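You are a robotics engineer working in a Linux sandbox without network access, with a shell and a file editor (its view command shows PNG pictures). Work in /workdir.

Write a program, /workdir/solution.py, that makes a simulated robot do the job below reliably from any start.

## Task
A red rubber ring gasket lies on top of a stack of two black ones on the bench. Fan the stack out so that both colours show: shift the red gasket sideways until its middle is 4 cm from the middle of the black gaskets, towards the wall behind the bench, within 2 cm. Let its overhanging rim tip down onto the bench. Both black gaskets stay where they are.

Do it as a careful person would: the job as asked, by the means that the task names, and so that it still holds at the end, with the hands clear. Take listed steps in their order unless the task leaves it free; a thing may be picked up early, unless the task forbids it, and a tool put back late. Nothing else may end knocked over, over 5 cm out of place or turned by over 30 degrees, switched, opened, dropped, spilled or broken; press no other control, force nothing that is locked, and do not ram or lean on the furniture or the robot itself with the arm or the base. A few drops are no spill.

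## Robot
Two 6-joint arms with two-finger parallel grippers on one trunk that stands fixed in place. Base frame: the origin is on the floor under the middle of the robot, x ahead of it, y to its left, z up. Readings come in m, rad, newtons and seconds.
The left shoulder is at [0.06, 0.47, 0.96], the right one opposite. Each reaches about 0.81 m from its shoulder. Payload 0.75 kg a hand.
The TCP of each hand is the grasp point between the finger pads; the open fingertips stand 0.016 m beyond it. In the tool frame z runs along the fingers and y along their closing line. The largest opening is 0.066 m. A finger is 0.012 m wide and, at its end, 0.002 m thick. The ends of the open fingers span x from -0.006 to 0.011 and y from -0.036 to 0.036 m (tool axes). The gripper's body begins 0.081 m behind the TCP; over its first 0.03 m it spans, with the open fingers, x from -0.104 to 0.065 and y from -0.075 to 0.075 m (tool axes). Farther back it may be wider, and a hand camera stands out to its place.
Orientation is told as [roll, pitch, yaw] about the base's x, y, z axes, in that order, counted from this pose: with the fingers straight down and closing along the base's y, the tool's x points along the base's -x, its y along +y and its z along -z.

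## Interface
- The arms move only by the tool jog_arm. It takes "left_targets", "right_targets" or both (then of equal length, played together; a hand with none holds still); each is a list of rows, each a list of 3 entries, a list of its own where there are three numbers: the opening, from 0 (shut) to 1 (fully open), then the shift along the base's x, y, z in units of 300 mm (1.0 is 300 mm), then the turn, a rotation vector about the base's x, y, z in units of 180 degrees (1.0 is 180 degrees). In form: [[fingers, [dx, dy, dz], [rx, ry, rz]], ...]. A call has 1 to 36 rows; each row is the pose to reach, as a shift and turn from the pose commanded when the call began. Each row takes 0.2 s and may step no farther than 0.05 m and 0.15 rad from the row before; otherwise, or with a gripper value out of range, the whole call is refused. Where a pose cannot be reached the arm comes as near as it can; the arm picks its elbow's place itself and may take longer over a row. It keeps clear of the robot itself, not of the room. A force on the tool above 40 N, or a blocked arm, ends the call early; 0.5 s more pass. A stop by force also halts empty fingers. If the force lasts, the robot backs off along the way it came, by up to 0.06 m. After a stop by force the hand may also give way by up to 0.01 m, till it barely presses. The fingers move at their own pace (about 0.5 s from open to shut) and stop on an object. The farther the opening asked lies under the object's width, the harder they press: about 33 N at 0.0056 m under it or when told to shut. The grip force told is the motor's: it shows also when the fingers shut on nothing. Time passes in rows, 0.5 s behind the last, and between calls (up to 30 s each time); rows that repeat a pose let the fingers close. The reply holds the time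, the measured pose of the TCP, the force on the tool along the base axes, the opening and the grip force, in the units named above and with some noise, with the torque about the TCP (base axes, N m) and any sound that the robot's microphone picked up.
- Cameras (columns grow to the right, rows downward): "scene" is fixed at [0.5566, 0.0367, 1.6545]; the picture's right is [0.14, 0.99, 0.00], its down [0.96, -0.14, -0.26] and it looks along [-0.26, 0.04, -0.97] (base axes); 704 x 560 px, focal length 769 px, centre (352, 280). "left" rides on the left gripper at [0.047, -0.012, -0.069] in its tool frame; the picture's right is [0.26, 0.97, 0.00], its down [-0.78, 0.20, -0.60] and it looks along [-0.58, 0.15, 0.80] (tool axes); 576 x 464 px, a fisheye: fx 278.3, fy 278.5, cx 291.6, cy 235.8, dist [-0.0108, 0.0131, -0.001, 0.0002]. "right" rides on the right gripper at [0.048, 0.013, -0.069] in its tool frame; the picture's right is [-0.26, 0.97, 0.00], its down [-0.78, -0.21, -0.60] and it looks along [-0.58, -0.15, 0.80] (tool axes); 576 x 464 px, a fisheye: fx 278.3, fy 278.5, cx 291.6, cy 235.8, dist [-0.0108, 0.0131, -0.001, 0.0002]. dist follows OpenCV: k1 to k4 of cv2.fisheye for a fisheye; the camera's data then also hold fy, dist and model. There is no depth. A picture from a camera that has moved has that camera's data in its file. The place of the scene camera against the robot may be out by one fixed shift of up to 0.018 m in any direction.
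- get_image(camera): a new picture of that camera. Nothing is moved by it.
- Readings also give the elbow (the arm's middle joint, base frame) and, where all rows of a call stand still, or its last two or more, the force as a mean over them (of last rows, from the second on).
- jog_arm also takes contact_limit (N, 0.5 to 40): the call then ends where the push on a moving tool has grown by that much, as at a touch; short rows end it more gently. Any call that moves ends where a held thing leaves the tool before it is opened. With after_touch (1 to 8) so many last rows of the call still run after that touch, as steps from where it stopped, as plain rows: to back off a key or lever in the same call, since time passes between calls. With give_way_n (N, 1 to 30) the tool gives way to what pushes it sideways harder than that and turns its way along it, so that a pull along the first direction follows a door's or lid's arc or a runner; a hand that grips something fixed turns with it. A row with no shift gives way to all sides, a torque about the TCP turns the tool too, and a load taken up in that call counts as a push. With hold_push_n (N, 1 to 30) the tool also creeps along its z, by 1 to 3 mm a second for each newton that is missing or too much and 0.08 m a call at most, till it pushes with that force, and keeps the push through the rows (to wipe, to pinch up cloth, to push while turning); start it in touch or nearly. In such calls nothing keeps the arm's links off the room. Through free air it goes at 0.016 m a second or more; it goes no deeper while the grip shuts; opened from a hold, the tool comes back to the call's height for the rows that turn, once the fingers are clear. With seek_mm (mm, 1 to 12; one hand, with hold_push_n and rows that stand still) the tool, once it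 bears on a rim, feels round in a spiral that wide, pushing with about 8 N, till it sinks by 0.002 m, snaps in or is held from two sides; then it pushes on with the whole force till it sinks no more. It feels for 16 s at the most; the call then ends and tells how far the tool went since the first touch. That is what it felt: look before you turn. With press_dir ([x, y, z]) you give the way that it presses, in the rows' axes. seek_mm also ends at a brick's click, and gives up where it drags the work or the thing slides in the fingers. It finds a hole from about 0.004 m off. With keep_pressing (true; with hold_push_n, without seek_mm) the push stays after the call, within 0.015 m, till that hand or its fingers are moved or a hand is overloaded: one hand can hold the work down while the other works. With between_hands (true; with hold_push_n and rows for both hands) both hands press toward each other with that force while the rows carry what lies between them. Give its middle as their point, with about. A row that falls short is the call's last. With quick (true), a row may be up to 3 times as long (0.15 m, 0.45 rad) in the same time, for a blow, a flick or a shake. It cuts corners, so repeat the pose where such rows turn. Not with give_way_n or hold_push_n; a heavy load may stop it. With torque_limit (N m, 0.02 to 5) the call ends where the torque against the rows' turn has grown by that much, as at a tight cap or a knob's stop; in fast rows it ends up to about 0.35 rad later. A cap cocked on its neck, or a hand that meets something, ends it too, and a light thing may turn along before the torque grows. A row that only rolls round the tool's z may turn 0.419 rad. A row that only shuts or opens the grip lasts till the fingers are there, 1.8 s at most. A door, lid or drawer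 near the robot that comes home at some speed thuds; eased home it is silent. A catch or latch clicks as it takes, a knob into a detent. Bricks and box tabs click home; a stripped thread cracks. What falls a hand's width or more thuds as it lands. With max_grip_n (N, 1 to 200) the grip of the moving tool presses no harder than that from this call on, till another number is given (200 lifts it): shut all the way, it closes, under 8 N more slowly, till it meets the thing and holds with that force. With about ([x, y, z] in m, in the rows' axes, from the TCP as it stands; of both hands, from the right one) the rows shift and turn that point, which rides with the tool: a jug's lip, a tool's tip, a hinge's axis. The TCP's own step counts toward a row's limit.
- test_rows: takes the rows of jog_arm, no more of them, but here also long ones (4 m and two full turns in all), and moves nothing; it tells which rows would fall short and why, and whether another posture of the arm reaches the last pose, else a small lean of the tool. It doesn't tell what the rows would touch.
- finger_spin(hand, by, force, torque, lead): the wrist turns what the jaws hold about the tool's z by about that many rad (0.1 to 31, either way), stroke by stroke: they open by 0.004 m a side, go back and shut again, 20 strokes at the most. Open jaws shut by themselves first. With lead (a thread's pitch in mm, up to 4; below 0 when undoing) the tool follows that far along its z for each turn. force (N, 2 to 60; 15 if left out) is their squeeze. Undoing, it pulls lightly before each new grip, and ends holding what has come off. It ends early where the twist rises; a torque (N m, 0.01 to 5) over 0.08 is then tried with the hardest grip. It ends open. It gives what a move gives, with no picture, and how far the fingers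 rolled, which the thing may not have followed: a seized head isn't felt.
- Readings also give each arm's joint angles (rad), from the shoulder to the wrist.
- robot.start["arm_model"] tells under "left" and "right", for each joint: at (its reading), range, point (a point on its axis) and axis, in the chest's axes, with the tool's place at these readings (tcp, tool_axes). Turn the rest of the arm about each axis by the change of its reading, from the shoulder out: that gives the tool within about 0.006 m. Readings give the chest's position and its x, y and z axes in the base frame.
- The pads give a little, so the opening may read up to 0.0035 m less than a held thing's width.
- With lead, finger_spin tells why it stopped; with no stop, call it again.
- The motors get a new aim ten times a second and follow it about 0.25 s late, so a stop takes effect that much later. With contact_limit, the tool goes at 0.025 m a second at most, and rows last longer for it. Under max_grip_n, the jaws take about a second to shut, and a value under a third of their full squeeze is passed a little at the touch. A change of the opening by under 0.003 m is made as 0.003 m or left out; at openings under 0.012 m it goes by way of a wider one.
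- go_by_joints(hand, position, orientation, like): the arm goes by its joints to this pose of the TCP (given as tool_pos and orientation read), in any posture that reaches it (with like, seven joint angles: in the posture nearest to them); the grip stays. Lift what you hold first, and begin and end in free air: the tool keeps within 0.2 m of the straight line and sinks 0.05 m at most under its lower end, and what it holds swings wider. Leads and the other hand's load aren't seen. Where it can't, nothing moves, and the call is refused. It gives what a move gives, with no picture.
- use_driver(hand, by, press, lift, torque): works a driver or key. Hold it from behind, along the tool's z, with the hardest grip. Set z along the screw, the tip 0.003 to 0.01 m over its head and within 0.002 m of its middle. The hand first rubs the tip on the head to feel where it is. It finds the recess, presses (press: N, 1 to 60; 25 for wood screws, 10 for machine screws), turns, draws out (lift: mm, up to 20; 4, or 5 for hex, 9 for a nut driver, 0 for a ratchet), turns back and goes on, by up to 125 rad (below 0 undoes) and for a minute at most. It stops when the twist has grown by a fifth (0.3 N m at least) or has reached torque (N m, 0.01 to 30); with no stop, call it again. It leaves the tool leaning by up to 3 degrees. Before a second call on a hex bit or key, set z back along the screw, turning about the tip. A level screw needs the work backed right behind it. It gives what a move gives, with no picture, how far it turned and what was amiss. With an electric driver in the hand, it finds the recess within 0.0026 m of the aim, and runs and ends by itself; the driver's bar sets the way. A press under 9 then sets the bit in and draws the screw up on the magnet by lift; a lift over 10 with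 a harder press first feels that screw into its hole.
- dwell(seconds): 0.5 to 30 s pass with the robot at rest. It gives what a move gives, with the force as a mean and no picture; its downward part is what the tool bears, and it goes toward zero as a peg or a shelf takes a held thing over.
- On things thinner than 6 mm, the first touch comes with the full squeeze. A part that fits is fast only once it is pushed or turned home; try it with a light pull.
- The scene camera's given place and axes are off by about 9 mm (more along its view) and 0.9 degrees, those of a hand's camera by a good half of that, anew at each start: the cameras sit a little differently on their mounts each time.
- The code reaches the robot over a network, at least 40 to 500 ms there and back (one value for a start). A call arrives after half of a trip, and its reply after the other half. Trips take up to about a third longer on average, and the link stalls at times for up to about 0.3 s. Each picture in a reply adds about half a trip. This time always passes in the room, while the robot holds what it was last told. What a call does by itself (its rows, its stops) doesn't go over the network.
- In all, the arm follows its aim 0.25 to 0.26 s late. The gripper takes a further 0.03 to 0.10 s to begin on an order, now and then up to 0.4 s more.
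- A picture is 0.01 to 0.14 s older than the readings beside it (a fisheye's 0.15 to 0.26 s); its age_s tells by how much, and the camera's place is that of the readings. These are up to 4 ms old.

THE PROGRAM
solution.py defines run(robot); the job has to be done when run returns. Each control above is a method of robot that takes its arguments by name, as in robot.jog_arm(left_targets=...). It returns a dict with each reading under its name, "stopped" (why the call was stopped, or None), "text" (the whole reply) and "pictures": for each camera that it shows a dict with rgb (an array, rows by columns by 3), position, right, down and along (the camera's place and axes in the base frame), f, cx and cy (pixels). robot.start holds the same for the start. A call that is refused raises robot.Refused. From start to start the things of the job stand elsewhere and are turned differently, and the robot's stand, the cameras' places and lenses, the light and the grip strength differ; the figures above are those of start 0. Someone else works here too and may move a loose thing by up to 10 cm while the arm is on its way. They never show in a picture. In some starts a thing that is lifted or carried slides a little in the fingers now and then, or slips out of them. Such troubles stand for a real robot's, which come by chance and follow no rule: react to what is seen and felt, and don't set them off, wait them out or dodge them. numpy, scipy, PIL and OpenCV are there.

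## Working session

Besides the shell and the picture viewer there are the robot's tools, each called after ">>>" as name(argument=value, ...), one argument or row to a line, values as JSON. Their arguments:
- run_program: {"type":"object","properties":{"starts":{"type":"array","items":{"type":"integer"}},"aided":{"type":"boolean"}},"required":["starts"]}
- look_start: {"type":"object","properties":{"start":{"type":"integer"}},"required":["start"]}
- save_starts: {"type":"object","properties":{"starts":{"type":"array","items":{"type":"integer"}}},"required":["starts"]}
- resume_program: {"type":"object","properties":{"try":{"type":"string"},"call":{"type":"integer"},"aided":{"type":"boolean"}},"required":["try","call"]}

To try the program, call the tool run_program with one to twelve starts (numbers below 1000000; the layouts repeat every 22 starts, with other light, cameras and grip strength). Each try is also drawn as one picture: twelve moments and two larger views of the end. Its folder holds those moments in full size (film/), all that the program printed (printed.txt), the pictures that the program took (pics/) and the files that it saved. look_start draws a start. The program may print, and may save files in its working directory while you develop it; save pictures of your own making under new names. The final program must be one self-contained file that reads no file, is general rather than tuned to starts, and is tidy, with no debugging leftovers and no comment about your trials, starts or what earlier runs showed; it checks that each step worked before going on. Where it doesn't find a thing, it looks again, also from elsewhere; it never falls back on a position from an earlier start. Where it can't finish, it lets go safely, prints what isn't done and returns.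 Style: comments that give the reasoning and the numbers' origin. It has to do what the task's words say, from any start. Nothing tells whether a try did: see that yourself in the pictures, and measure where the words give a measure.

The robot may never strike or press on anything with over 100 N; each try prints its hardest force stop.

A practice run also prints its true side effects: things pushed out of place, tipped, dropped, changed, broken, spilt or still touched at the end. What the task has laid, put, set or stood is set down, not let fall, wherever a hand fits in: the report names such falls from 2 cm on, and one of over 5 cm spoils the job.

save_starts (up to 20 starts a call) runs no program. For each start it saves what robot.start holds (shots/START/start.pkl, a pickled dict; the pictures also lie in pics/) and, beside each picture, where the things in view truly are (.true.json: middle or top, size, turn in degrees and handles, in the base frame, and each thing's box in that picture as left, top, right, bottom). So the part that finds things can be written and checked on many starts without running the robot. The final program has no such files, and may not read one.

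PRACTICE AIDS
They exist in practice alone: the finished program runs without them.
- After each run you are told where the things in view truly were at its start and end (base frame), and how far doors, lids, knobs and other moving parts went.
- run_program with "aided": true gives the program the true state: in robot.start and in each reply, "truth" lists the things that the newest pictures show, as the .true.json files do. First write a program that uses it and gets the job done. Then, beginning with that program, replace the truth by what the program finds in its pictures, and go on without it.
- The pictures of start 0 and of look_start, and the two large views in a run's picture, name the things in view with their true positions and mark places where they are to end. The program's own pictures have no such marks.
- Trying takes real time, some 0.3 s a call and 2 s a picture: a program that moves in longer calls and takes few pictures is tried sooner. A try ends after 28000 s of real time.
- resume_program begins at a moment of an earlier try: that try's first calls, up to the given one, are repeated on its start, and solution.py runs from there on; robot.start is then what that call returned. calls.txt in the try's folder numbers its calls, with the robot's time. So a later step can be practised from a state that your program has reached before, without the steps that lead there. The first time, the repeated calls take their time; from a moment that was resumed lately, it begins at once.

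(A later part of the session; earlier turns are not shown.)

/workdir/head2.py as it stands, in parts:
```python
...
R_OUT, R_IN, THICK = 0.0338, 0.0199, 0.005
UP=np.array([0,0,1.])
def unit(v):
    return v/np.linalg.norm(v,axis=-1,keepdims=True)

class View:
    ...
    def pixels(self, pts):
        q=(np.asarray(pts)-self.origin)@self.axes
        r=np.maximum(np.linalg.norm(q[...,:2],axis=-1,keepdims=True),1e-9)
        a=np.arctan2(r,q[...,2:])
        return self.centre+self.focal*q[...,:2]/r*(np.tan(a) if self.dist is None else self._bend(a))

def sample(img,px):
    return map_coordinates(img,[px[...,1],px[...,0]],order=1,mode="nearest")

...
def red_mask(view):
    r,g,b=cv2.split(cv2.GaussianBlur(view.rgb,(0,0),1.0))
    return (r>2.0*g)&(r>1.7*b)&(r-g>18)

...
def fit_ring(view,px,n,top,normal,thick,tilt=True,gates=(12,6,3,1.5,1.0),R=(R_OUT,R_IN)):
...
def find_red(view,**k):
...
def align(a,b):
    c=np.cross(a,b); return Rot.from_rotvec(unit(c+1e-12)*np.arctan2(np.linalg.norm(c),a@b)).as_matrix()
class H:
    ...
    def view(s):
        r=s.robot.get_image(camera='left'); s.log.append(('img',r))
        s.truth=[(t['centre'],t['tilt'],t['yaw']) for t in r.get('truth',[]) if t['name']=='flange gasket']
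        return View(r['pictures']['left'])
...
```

View /workdir/m3.png

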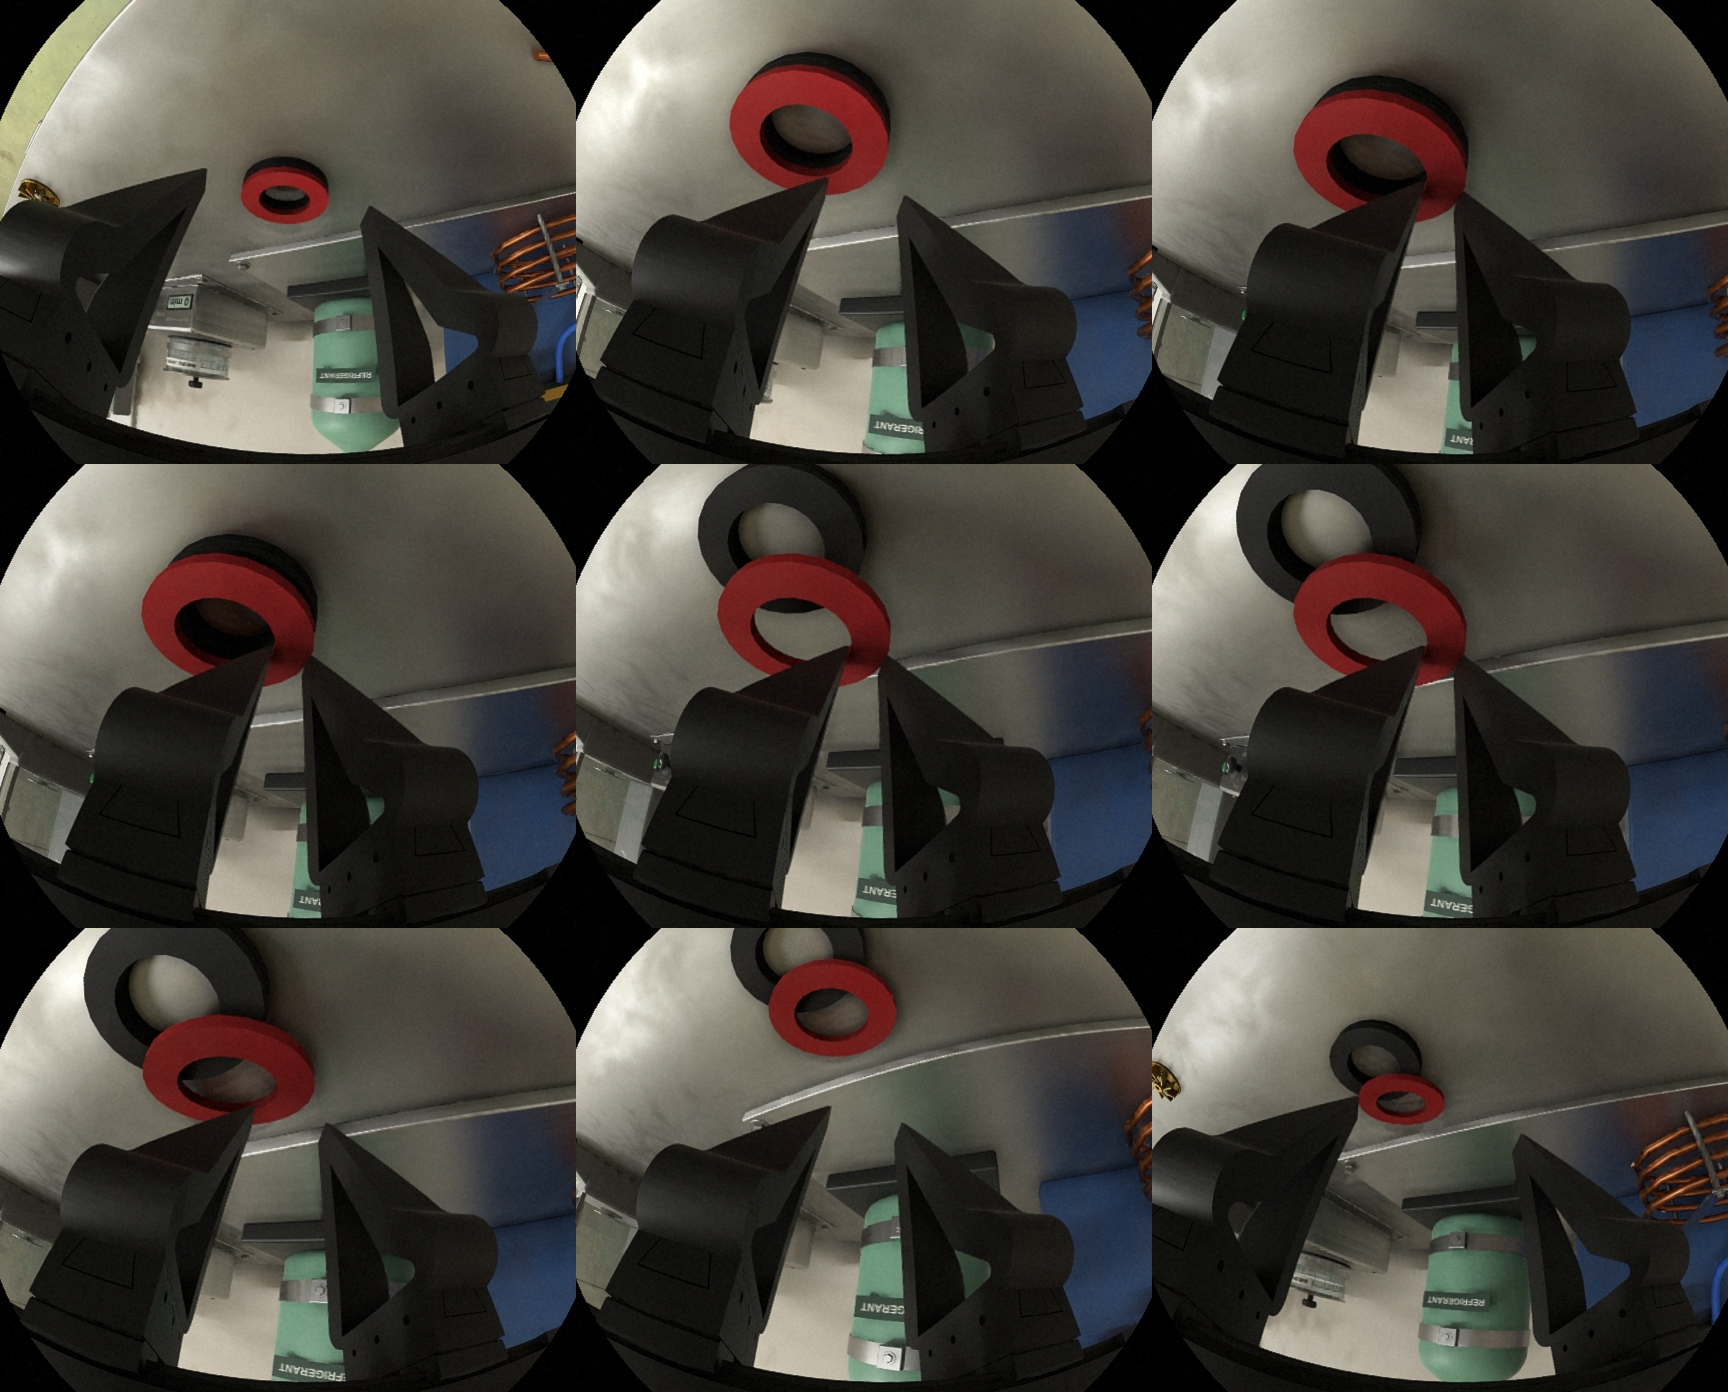

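```bash
cd /workdir; cat > t3.py <<'EOF'
import pickle,json,time
from head2 import *
def dark_edges(view):
    grey=np.log(cv2.GaussianBlur(view.rgb.mean(2),(0,0),1.2)+12)
    gx,gy=cv2.Sobel(grey,cv2.CV_32F,1,0)/8,cv2.Sobel(grey,cv2.CV_32F,0,1)/8
    e=cv2.Canny((gx*1000).astype(np.int16),(gy*1000).astype(np.int16),25,45,L2gradient=True)>0
    e&=cv2.dilate(red_mask(view).astype(np.uint8),np.ones((7,7),np.uint8))==0
    v,u=np.nonzero(e); px=np.c_[u,v].astype(float); n=unit(np.c_[gx[v,u],gy[v,u]])
    t=np.linspace(-3,3,25); img=-cv2.GaussianBlur(view.rgb.mean(2),(0,0),0.6)
    prof=sample(img,px[:,None]+t[None,:,None]*n[:,None])
    hi,lo=prof[:,:3].mean(1),prof[:,-3:].mean(1)
    share=np.clip((prof-lo[:,None])/np.maximum(hi-lo,1e-3)[:,None],0,1)
    px=px+((share.mean(1)-0.5)*6.25)[:,None]*n
    ok=(-hi<90)&(hi-lo>5)
    return px[ok],n[ok]
L=pickle.load(open('runs/006_start0/log.pkl','rb'))
level=None;ims=[]
P=[r for t,r in L if t=='img']
for i,r in enumerate(P):
    v=View(r['pictures']['left'])
    if i<=2: level=align(find_red(v)['normal'],UP)
    v.axes=level@v.axes
    f=find_red(v)
    if i<=2: black=f['top']-THICK*UP
    t=time.time();px,n=dark_edges(v)
    c=v.pixels(black);rad=np.linalg.norm(v.pixels(black+[.04,.04,0])-c)
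    k=np.linalg.norm(px-c,axis=1)<1.8*rad;px,n=px[k],n[k]
    b=fit_ring(v,px,n,black,UP,2*THICK,tilt=False,gates=(5,3,1.5,1))
    tr=[np.array(t['centre']) for t in r['truth'] if t['name']=='flange gasket']
    print(i,'red-black',(f['top']-THICK/2*f['normal']-b['top']+THICK/2*UP)*1000,'true',(tr[0]-tr[1])*1000,'black',b['top']*1000,b['ok'].sum(),(b['ok']&b['outer']).sum(),'%.2f %.2f'%(b['rms'],time.time()-t))
    if i in (0,29,34,37,39,41,45,46,48):
        im=v.rgb[:,:,::-1].astype(np.uint8).copy()
        for p,o in zip(px,b['ok']): im[int(round(p[1])),int(round(p[0]))]=(0,255,0) if o else (255,128,0)
        ims.append(im[:280,40:420])
cv2.imwrite('m3.png',cv2.resize(np.vstack([np.hstack(ims[i*3:i*3+3]) for i in range(3)]),None,fx=1.5,fy=1.5))
EOF
python3 t3.py
```

```text
0 red-black [ 0.37 -0.23  4.65] true [0. 0. 5.] black [522.47  99.07 904.  ] 143 105 0.15 0.23
1 red-black [-0.1  -0.06  5.12] true [0. 0. 5.] black [522.54  99.   903.91] 141 103 0.17 0.11
2 red-black [ 0.05 -0.13  4.99] true [0. 0. 5.] black [521.06  94.96 905.78] 238 140 0.21 0.12
3 red-black [ 0.05 -0.11  4.94] true [0. 0. 5.] black [521.    95.01 905.76] 234 136 0.19 0.09
4 red-black [ 0.11 -0.34  4.6 ] true [0. 0. 5.] black [523.75  93.78 905.84] 274 175 0.27 0.10
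5 red-black [ 0.01 -0.23  4.86] true [0. 0. 5.] black [523.71  93.61 904.83] 299 200 0.32 0.15
6 red-black [-0.05 -0.22  5.  ] true [0. 0. 5.] black [523.82  93.75 905.61] 333 236 0.36 0.15
7 red-black [-0.06 -0.08  5.08] true [0. 0. 5.] black [524.03  93.56 905.44] 338 241 0.40 0.15
8 red-black [-0.02 -0.17  4.94] true [0. 0. 5.] black [523.9   93.68 905.52] 336 243 0.39 0.11
9 red-black [-0.11 -0.06  5.16] true [0. 0. 5.] black [524.01  93.49 905.39] 340 247 0.40 0.12
10 red-black [-0.04 -0.18  4.95] true [0. 0. 5.] black [524.22  93.48 905.49] 338 247 0.38 0.16
11 red-black [-0.02 -0.16  4.99] true [0. 0. 5.] black [524.32  93.63 905.36] 337 246 0.37 0.13
12 red-black [-0.06 -0.04  5.14] true [0. 0. 5.] black [524.55  93.38 905.2 ] 339 244 0.40 0.12
13 red-black [-0.01 -0.15  4.97] true [0. 0. 5.] black [524.49  93.56 905.31] 343 251 0.38 0.12
14 red-black [ 0.01 -0.23  4.91] true [0. 0. 5.] black [524.41  93.67 905.59] 337 247 0.43 0.16
15 red-black [ 0.01 -0.25  4.93] true [0. 0. 5.] black [524.76  93.45 905.6 ] 335 248 0.38 0.17
16 red-black [ 0.02 -0.19  4.91] true [0. 0. 5.] black [523.64  93.48 905.82] 296 200 0.29 0.12
17 red-black [ 0.02 -0.18  4.88] true [0. 0. 5.] black [522.15  94.15 905.66] 279 169 0.22 0.13
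18 red-black [-0.02 -0.14  4.96] true [0. 0. 5.] black [522.1   94.15 905.49] 296 184 0.27 0.14
19 red-black [-0.04 -0.15  4.96] true [0. 0. 5.] black [522.3   94.44 905.36] 316 209 0.26 0.14
20 red-black [ 0.02 -0.24  4.84] true [0. 0. 5.] black [522.19  94.39 905.36] 315 205 0.25 0.14
21 red-black [ 0.05 -0.23  4.88] true [0. 0. 6.] black [522.26  94.34 905.24] 318 209 0.25 0.09
22 red-black [ 0.13 -0.32  4.88] true [0. 0. 6.] black [522.44  94.39 905.27] 326 215 0.24 0.10
23 red-black [ 0.21 -0.33  4.88] true [0. 0. 6.] black [522.58  94.28 905.64] 323 213 0.28 0.10
24 red-black [ 0.31 -0.44  4.88] true [0. 0. 6.] black [522.53  94.08 905.43] 328 219 0.27 0.16
25 red-black [ 0.42 -0.5   4.84] true [0. 0. 5.] black [522.99  94.06 905.3 ] 331 224 0.25 0.17
26 red-black [ 0.52 -0.58  4.9 ] true [0. 0. 5.] black [522.99  93.77 905.3 ] 332 224 0.27 0.16
27 red-black [ 0.5  -0.53  4.98] true [1. 0. 5.] black [522.36  94.14 906.82] 281 180 0.20 0.14
28 red-black [ 0.58 -0.63  4.81] true [1. 0. 5.] black [521.99  94.18 905.66] 265 163 0.21 0.09
29 red-black [ 0.55 -0.58  4.84] true [1. 0. 5.] black [522.2   93.77 905.49] 299 194 0.26 0.10
30 red-black [ 0.51 -0.6   4.88] true [1. 0. 5.] black [522.45  94.29 905.51] 321 213 0.27 0.12
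31 red-black [ 0.49 -0.6   4.96] true [1. 0. 5.] black [522.45  94.36 905.3 ] 332 225 0.28 0.18
32 red-black [ 0.49 -0.6   4.93] true [1. 0. 5.] black [522.38  94.27 905.52] 338 231 0.31 0.18
33 red-black [ 0.5  -0.58  4.91] true [1. 0. 5.] black [522.26  94.16 905.54] 339 230 0.32 0.14
34 red-black [-0.33 -0.16  5.03] true [0. 0. 5.] black [522.5   94.34 905.34] 323 216 0.27 0.11
35 red-black [-1.43  0.43  5.01] true [-2.  1.  5.] black [522.15  94.67 905.48] 302 190 0.29 0.11
36 red-black [-2.04  0.54  6.8 ] true [-2.  1.  7.] black [521.95  94.44 905.57] 302 192 0.28 0.10
37 red-black [-1.36  0.15 11.  ] true [-1.  0. 11.] black [522.23  94.12 905.21] 317 226 0.37 0.18
38 red-black [-2.18  0.56 12.12] true [-2.  1. 12.] black [522.36  94.31 905.15] 295 215 0.34 0.16
39 red-black [ 7.82 -0.27 22.47] true [ 8.  0. 24.] black [522.33  94.02 906.14] 453 401 0.45 0.16
40 red-black [18.11  0.17 22.19] true [19.  0. 23.] black [522.52  93.44 906.07] 522 423 0.57 0.18
41 red-black [28.25  0.29 21.95] true [29. -1. 23.] black [522.44  92.66 905.52] 541 385 0.65 0.20
42 red-black [38.69  1.25 21.25] true [39. -1. 22.] black [522.7   91.71 905.39] 511 285 0.51 0.21
43 red-black [39.93  0.6  20.82] true [41. -2. 21.] black [522.44  91.89 905.45] 517 280 0.55 0.22
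44 red-black [40.6   0.68 14.72] true [41. -2. 15.] black [522.59  92.17 905.59] 544 314 0.49 0.20
45 red-black [39.92  1.22 10.29] true [40. -1. 11.] black [522.61  91.85 905.49] 587 372 0.47 0.20
46 red-black [38.36  1.42  3.05] true [39. -1.  2.] black [522.58  91.89 905.53] 599 391 0.53 0.22
47 red-black [38.57  1.16  3.14] true [39. -1.  2.] black [522.55  91.98 907.94] 282 189 0.42 0.16
48 red-black [39.18  0.56  2.05] true [39. -1.  2.] black [524.05  96.34 905.61] 360 249 0.45 0.17
```

View /workdir/m3.png

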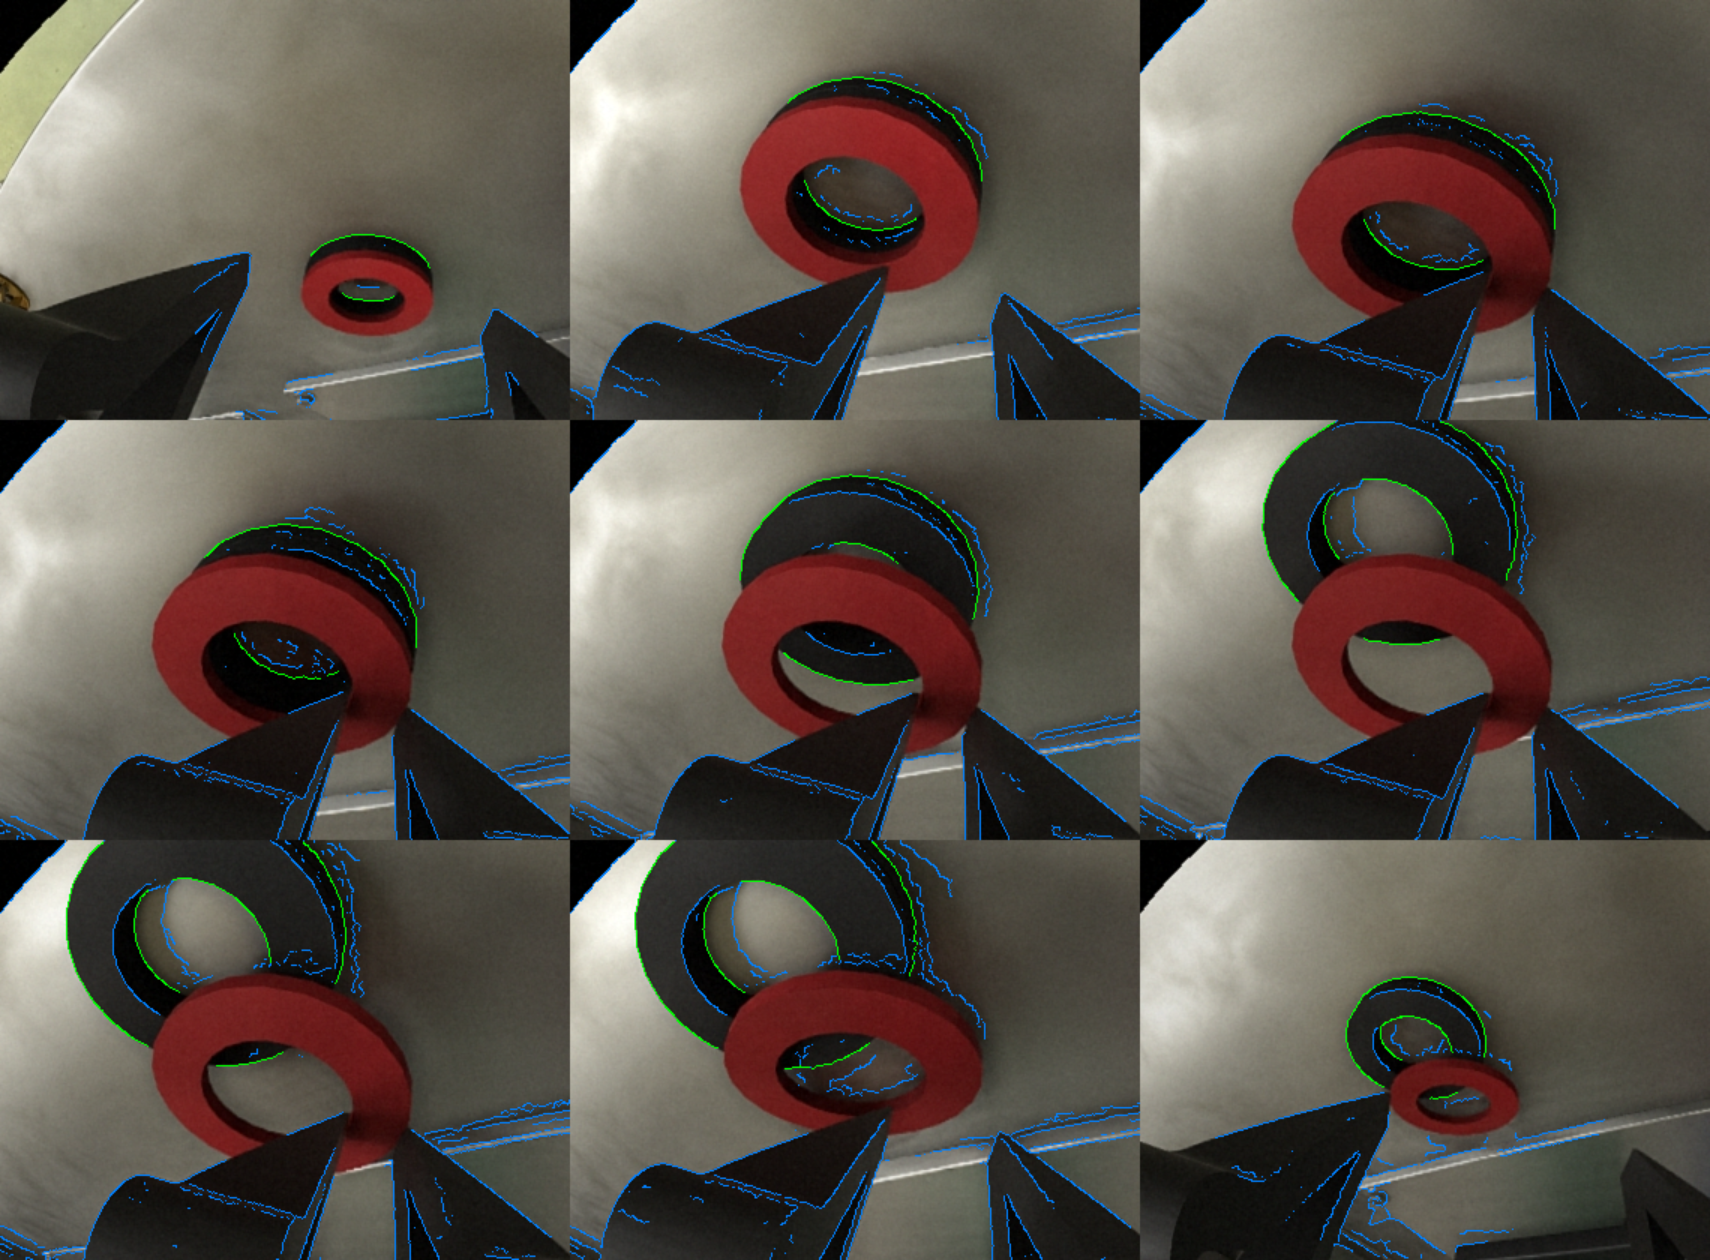

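```bash
cd /workdir && ls && cat vis.py
```

```text
head.py
head2.py
kin.py
m0.png
m1.png
m2.png
m3.png
m4.png
pics
runs
shots
show.py
solution.py
start0
t1.py
t2.py
t3.py
vis.py
import cv2
import numpy as np
from scipy.ndimage import map_coordinates
from scipy.optimize import least_squares
from scipy.spatial.transform import Rotation as Rot

R_OUT, R_IN, THICK = 0.0338, 0.0199, 0.005
UP=np.array([0,0,1.])
def unit(v):
    return v/np.linalg.norm(v,axis=-1,keepdims=True)

class View:
    def __init__(self, pic):
        self.rgb = np.asarray(pic["rgb"], np.float32)
        self.origin = np.array(pic["position"], float)
        self.axes = Rot.from_matrix(np.array([pic["right"], pic["down"], pic["along"]]).T).as_matrix()
        self.focal = np.array([pic["f"], pic.get("fy", pic["f"])])
        self.centre = np.array([pic["cx"], pic["cy"]])
        self.dist = np.array(pic["dist"]) if pic.get("model") == "fisheye" else None
    def _bend(self, a):
        return a*(1+sum(k*a**(2*i+2) for i,k in enumerate(self.dist)))
    def rays(self, px):
        xy = (np.asarray(px,float)-self.centre)/self.focal
        r = np.maximum(np.linalg.norm(xy,axis=-1,keepdims=True),1e-9)
        if self.dist is None:
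            a = np.arctan(r)
        else:
            a = r.copy()
            for _ in range(5):
                a += r-self._bend(a)
        return np.concatenate([xy/r*np.sin(a),np.cos(a)],-1)@self.axes.T
    def pixels(self, pts):
        q=(np.asarray(pts)-self.origin)@self.axes
        r=np.maximum(np.linalg.norm(q[...,:2],axis=-1,keepdims=True),1e-9)
        a=np.arctan2(r,q[...,2:])
        return self.centre+self.focal*q[...,:2]/r*(np.tan(a) if self.dist is None else self._bend(a))

def sample(img,px):
    return map_coordinates(img,[px[...,1],px[...,0]],order=1,mode="nearest")

def outline(img,mask,least):
    """sub-pixel points where img falls off at the border of mask"""
    cs,_=cv2.findContours(mask.astype(np.uint8),cv2.RETR_LIST,cv2.CHAIN_APPROX_NONE)
    cs=[c[:,0] for c in cs if len(c)>15]
    if not cs: return np.zeros((0,2)),np.zeros((0,2))
    px=np.vstack(cs).astype(float)
    sm=cv2.GaussianBlur(mask.astype(np.float32),(0,0),1.8)
    g=-np.stack([sample(cv2.Sobel(sm,cv2.CV_32F,1,0),px),sample(cv2.Sobel(sm,cv2.CV_32F,0,1),px)],-1)
    n=unit(g+1e-9)
    t=np.linspace(-3,3,25)
    img=cv2.GaussianBlur(img,(0,0),0.6)
    px=px+0.5*n
    for _ in range(2):
        prof=sample(img,px[:,None]+t[None,:,None]*n[:,None])
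        hi,lo=prof[:,:3].mean(1),prof[:,-3:].mean(1)
        share=np.clip((prof-lo[:,None])/np.maximum(hi-lo,1e-3)[:,None],0,1)
        px=px+((share.mean(1)-0.5)*6.25)[:,None]*n
    ok=hi-lo>least
    return px[ok],n[ok]

def red_mask(view):
    r,g,b=cv2.split(cv2.GaussianBlur(view.rgb,(0,0),1.0))
    return (r>2.0*g)&(r>1.7*b)&(r-g>18)

def red_outline(view,mask):
    r,g,b=cv2.split(view.rgb)
    return outline(r-(g+b)/2,mask,8)

def radii(view,rays,top,normal,thick):
    """distance from the ring's axis at which each ray passes its top and bottom plane"""
    out=[]
    for c in (top,top-thick*normal):
        s=((c-view.origin)@normal)/np.minimum(rays@normal,-0.02)
        out.append(np.linalg.norm(view.origin+s[:,None]*rays-c,axis=1))
    return np.array(out)

def fit_ring(view,px,n,top,normal,thick,tilt=True,gates=(12,6,3,1.5,1.0),R=(R_OUT,R_IN)):
    r0,r1,r2=view.rays(px),view.rays(px+n),view.rays(px+n[:,::-1]*[1,-1])
    side=np.linalg.svd(normal[None])[2][1:]
    def pose(x):
        return top+x[:3],unit(normal+x[3:]@side) if tilt else normal
    def beyond(x,rays,outer):
        rho=radii(view,rays,*pose(x),thick)
        return np.where(outer,rho.min(0)-R[0],R[1]-rho.max(0))
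    x=np.zeros(5 if tilt else 3)
    for gate in gates:
        outer=(radii(view,r1,*pose(x),thick)-radii(view,r0,*pose(x),thick)).mean(0)>0
        e=beyond(x,r0,outer)
        across,along=beyond(x,r1,outer)-e,beyond(x,r2,outer)-e
        scale=np.hypot(across,along)+1e-9
        ok=(across>0.85*scale)&(np.abs(e)<2*gate*scale)
        if ok.sum()<30: return None
        x=least_squares(lambda x:beyond(x,r0[ok],outer[ok])/scale[ok],x,loss="cauchy",f_scale=gate/2,x_scale=[1e-3]*3+[1e-2]*(len(x)-3),max_nfev=20).x
    res=beyond(x,r0,outer)/scale
    return dict(top=pose(x)[0],normal=pose(x)[1],ok=ok,res=res,outer=outer,rms=np.sqrt(np.mean(res[ok]**2)))

def find_red(view,**k):
    mask=red_mask(view)
    cnt,lab,stats,_=cv2.connectedComponentsWithStats(mask.astype(np.uint8))
    best=None
    for i in np.argsort(-stats[1:,4])[:5]+1:
        if stats[i,4]<300: break
        px,n=red_outline(view,lab==i)
        if len(px)<60: continue
        rays=view.rays(px)
        if rays[:,2].max()>-0.1: continue
        flat=rays[:,:2]/-rays[:,2:]
        (u,v),rad=cv2.minEnclosingCircle((flat*1000).astype(np.float32))
        h=R_OUT/(rad/1000)
        top=view.origin+h*np.array([u/1000,v/1000,-1])
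        f=fit_ring(view,px,n,top,UP,THICK,**k)
        if f and (best is None or f['ok'].sum()>best['ok'].sum()):
            best=f; f['px']=px
    return best

def finger_corner(view, tcp, tool, side, gap):
    """ray to the near corner of one finger's end edge; side = +-1 along tool y"""
    def at(x,y,z): return view.pixels(tcp+tool@[x,side*(gap/2+y),z])
    tip=at(0.006,0,0.016)
    down,out=unit(at(-0.004,0,0.016)-tip),unit(at(0.006,0.002,0.016)-tip)
    grey=view.rgb[...,1]
    smooth=cv2.GaussianBlur(grey,(0,0),1.0)
    v,u=np.indices(grey.shape)
    near=np.hypot(u-tip[0],v-tip[1])<60
    lo,hi=np.percentile(smooth[near],[5,70])
    dark=near&(smooth<(lo+hi)/2)
    cnt,lab,stats,_=cv2.connectedComponentsWithStats(dark.astype(np.uint8))
    if cnt<2: return None
    best=None
    for i in np.argsort(-stats[1:,4])[:2]+1:
        px,n=outline(-grey,lab==i,15)
        if len(px)<40: continue
        # frame: a along the end edge, b along the closing line
        ab=np.linalg.solve(np.array([down,out]).T,(px-tip).T).T
        first=np.argmin(ab[:,0]+0.3*ab[:,1])
        ab0=ab[first]; rel=ab-ab0
        edge=(rel[:,0]>4)&(rel[:,0]<14)&(np.abs(rel[:,1])<6)&(n@out<-0.7)
        if edge.sum()<7: continue
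        line=np.polyfit(rel[edge,0],rel[edge,1],1)
        rms=np.std(rel[edge,1]-np.polyval(line,rel[edge,0]))
        top=np.sort(rel[(np.abs(rel[:,0])<3)&(np.abs(rel[:,1])<4),0])[:2].mean()
        c=ab0+[top,np.polyval(line,top)]
        return tip+c[0]*down+c[1]*out,line[0],rms,c
```

```bash
cd /workdir && diff <(cat vis.py) <(head -n $(wc -l < vis.py) solution.py) >/dev/null; tail -n +$(( $(wc -l < vis.py) + 1 )) solution.py; echo ------; cat t3.py
```

```text
import pickle
np.set_printoptions(precision=2,suppress=True,linewidth=200)
R0=np.diag([-1.,1,-1])
def lean(az,tilt): return Rot.from_euler('yz',[-tilt,az]).as_matrix()@R0
def align(a,b):
    c=np.cross(a,b); return Rot.from_rotvec(unit(c+1e-12)*np.arctan2(np.linalg.norm(c),a@b)).as_matrix()
class H:
    def __init__(s,robot):
        s.robot=robot; s.r=robot.start; s.g=1.0; s.level=np.eye(3); s.tips=[]; s.log=[]
    def pose(s): return np.array(s.r['left_tool_pos']),Rot.from_euler('xyz',s.r['left_orientation']).as_matrix()@R0
    def jog(s,d=(0,0,0),w=(0,0,0),g=None,step=0.02,hold=0,n=None,tag='',**k):
        if g is not None: s.g=g
        d=np.array(d,float);w=np.array(w,float)
        n=n or max(1,int(np.ceil(max(np.linalg.norm(d)/step,np.linalg.norm(w)/0.08))))
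        rows=[[s.g,list(d*(i+1)/n/0.3),list(w*(i+1)/n/np.pi)] for i in range(n)]
        rows+=[rows[-1]]*hold
        r=s.r=s.robot.jog_arm(left_targets=rows,**k)
        print(' jog',tag,r['time'],d*1000,'pos',np.array(r['left_tool_pos'])*1000,'F',r['left_force'],r['left_gripper_width'],r['left_grasp_force'],r['stopped'],[k for k in r if 'reach' in k])
        s.log.append((tag,r))
    def goto(s,p,R):
        p0,R1=s.pose(); s.jog(p-p0,Rot.from_matrix(R@R1.T).as_rotvec(),hold=1)
    def view(s):
        r=s.robot.get_image(camera='left'); s.log.append(('img',r))
        s.truth=[(t['centre'],t['tilt'],t['yaw']) for t in r.get('truth',[]) if t['name']=='flange gasket']
        return View(r['pictures']['left'])
    def calib(s,v):
        p,R=s.pose();w=s.r['left_gripper_width']
        cs=[finger_corner(v,p,R,k,w) for k in (-1,1)]
        if any(c is None for c in cs): print('no tips');return
        a,b=[v.rays(c[0]) for c in cs]
        x=np.linalg.lstsq(np.array([b,-a]).T,w*R[:,1],rcond=None)[0]
        s.tips.append((x[0]*b+x[1]*a)/2@v.axes); s.tip=np.median(s.tips,0); s.tool=v.axes.T@R
        print('tip',s.tips[-1]*1000)
    def look(s,guess=None):
        v=s.view(); v.axes=s.level@v.axes
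        tip=v.origin+v.axes@s.tip
        if guess is None: f=find_red(v); f3=f
        else:
            px,n=red_outline(v,red_mask(v))
            f3=fit_ring(v,px,n,guess,UP,THICK,tilt=False,gates=(20,10,5,2.5,1.2)); f=fit_ring(v,px,n,f3['top'],UP,THICK,gates=(5,2.5,1.2))
        print('LOOK tip-top 3dof',(tip-f3['top'])*1000,'5dof',(tip-f['top'])*1000,'h5 %.2f'%((tip-f['top'])@f['normal']*1000),'n',np.degrees(f['normal'][:2]),'top',f3['top']*1000,f['ok'].sum(),len(f['ok']),'%.2f'%f['rms'],s.truth)
        return v,tip,f3,f
def setup(robot,tilt=25):
    A=H(robot)
    c=find_red(View(robot.start['pictures']['scene']),tilt=False,gates=(4,2,1))['top']
    A.calib(View(robot.start['pictures']['left']))
    robot.jog_arm(right_targets=[[1,[0,-0.1*i,0],[0,0,0]] for i in range(1,5)])
    az=np.arctan2(c[1]+0.02-0.47,c[0]+0.02-0.06); R=lean(az,np.radians(tilt))
    A.rad=np.array([np.cos(az),np.sin(az),0]); A.u=np.cross(UP,A.rad)
    A.goto(c+0.085*UP-0.09*A.rad,R)
    A.calib(A.view())
    v,tip,_,f=A.look()
    A.level=align(f['normal'],UP)
    w=Rot.from_matrix(R@(A.level@A.pose()[1]).T).as_rotvec(); print('turn',np.degrees(w))
    A.jog(A.level@(f['top']-tip)+0.045*UP+0.0*A.rad,w,hold=1)
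    v,tip,_,f=A.look()
    A.level=align(f['normal'],UP)@A.level
    v,tip,_,f=A.look()
    print('tool',np.degrees(Rot.from_matrix(v.axes@A.tool@R.T).as_rotvec()))
    return A,tip,f['top']
def run(robot):
    A,tip,top=setup(robot)
    # touch the bench beside the stack
    for h in (0.015,0.0,-0.008):
        A.jog(top+0.052*A.u+h*UP-tip,g=0.2,hold=1); v,tip,f,_=A.look(top); top=f['top']
    for i in range(9):
        A.jog([0,0,-0.002],n=2,tag='touch'); v,tip,f,_=A.look(top); top=f['top']
    A.jog([0,0,0.05]); v,tip,f,_=A.look(top); top=f['top']
    # touch the top of the red ring
    for h in (0.015,0.008,0.004):
        A.jog(top+0.027*A.u+h*UP-tip,g=0.0,hold=1); v,tip,f,_=A.look(top); top=f['top']
    for i in range(7):
        A.jog([0,0,-0.002],n=2,tag='touch'); v,tip,f,_=A.look(top); top=f['top']
    A.jog([0,0,0.04]); v,tip,f,_=A.look(top); top=f['top']
    for h in (0.015,0.008,0.003,0,-0.002,-0.003):
        A.jog(top+0.027*A.u+h*UP-tip,g=0.45,n=3,hold=1); v,tip,f,_=A.look(top); top=f['top']
    A.jog([0,0,0.004],g=0.0,hold=5,max_grip_n=15); v,tip,f,_=A.look(top); top=f['top']
    for i in range(4):
        A.jog([0,0,0.004],n=2); v,tip,f,_=A.look(top); top=f['top']
    for i in range(4):
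        A.jog([0.01,0,0],n=3); v,tip,f,_=A.look(top+[0.01,0,0]); top=f['top']
    for i in range(3):
        A.jog([0,0,-0.004],n=2); v,tip,f,_=A.look(top); top=f['top']
    A.jog(g=0.42,hold=3); A.look(top)
    A.jog([0,0,0.06]); A.look()
    A.jog(-0.09*A.rad+0.02*UP,g=1); A.look()
    robot.get_image(camera='scene')
    pickle.dump(A.log,open('log.pkl','wb'))
------
import pickle,json,time
from head2 import *
def dark_edges(view):
    grey=np.log(cv2.GaussianBlur(view.rgb.mean(2),(0,0),1.2)+12)
    gx,gy=cv2.Sobel(grey,cv2.CV_32F,1,0)/8,cv2.Sobel(grey,cv2.CV_32F,0,1)/8
    e=cv2.Canny((gx*1000).astype(np.int16),(gy*1000).astype(np.int16),25,45,L2gradient=True)>0
    e&=cv2.dilate(red_mask(view).astype(np.uint8),np.ones((7,7),np.uint8))==0
    v,u=np.nonzero(e); px=np.c_[u,v].astype(float); n=unit(np.c_[gx[v,u],gy[v,u]])
    t=np.linspace(-3,3,25); img=-cv2.GaussianBlur(view.rgb.mean(2),(0,0),0.6)
    prof=sample(img,px[:,None]+t[None,:,None]*n[:,None])
    hi,lo=prof[:,:3].mean(1),prof[:,-3:].mean(1)
    share=np.clip((prof-lo[:,None])/np.maximum(hi-lo,1e-3)[:,None],0,1)
    px=px+((share.mean(1)-0.5)*6.25)[:,None]*n
    ok=(-hi<90)&(hi-lo>5)
    return px[ok],n[ok]
L=pickle.load(open('runs/006_start0/log.pkl','rb'))
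level=None;ims=[]
P=[r for t,r in L if t=='img']
for i,r in enumerate(P):
    v=View(r['pictures']['left'])
    if i<=2: level=align(find_red(v)['normal'],UP)
    v.axes=level@v.axes
    f=find_red(v)
    if i<=2: black=f['top']-THICK*UP
    t=time.time();px,n=dark_edges(v)
    c=v.pixels(black);rad=np.linalg.norm(v.pixels(black+[.04,.04,0])-c)
    k=np.linalg.norm(px-c,axis=1)<1.8*rad;px,n=px[k],n[k]
    b=fit_ring(v,px,n,black,UP,2*THICK,tilt=False,gates=(5,3,1.5,1))
    tr=[np.array(t['centre']) for t in r['truth'] if t['name']=='flange gasket']
    print(i,'red-black',(f['top']-THICK/2*f['normal']-b['top']+THICK/2*UP)*1000,'true',(tr[0]-tr[1])*1000,'black',b['top']*1000,b['ok'].sum(),(b['ok']&b['outer']).sum(),'%.2f %.2f'%(b['rms'],time.time()-t))
    if i in (0,29,34,37,39,41,45,46,48):
        im=v.rgb[:,:,::-1].astype(np.uint8).copy()
        for p,o in zip(px,b['ok']): im[int(round(p[1])),int(round(p[0]))]=(0,255,0) if o else (255,128,0)
        ims.append(im[:280,40:420])
cv2.imwrite('m3.png',cv2.resize(np.vstack([np.hstack(ims[i*3:i*3+3]) for i in range(3)]),None,fx=1.5,fy=1.5))
```

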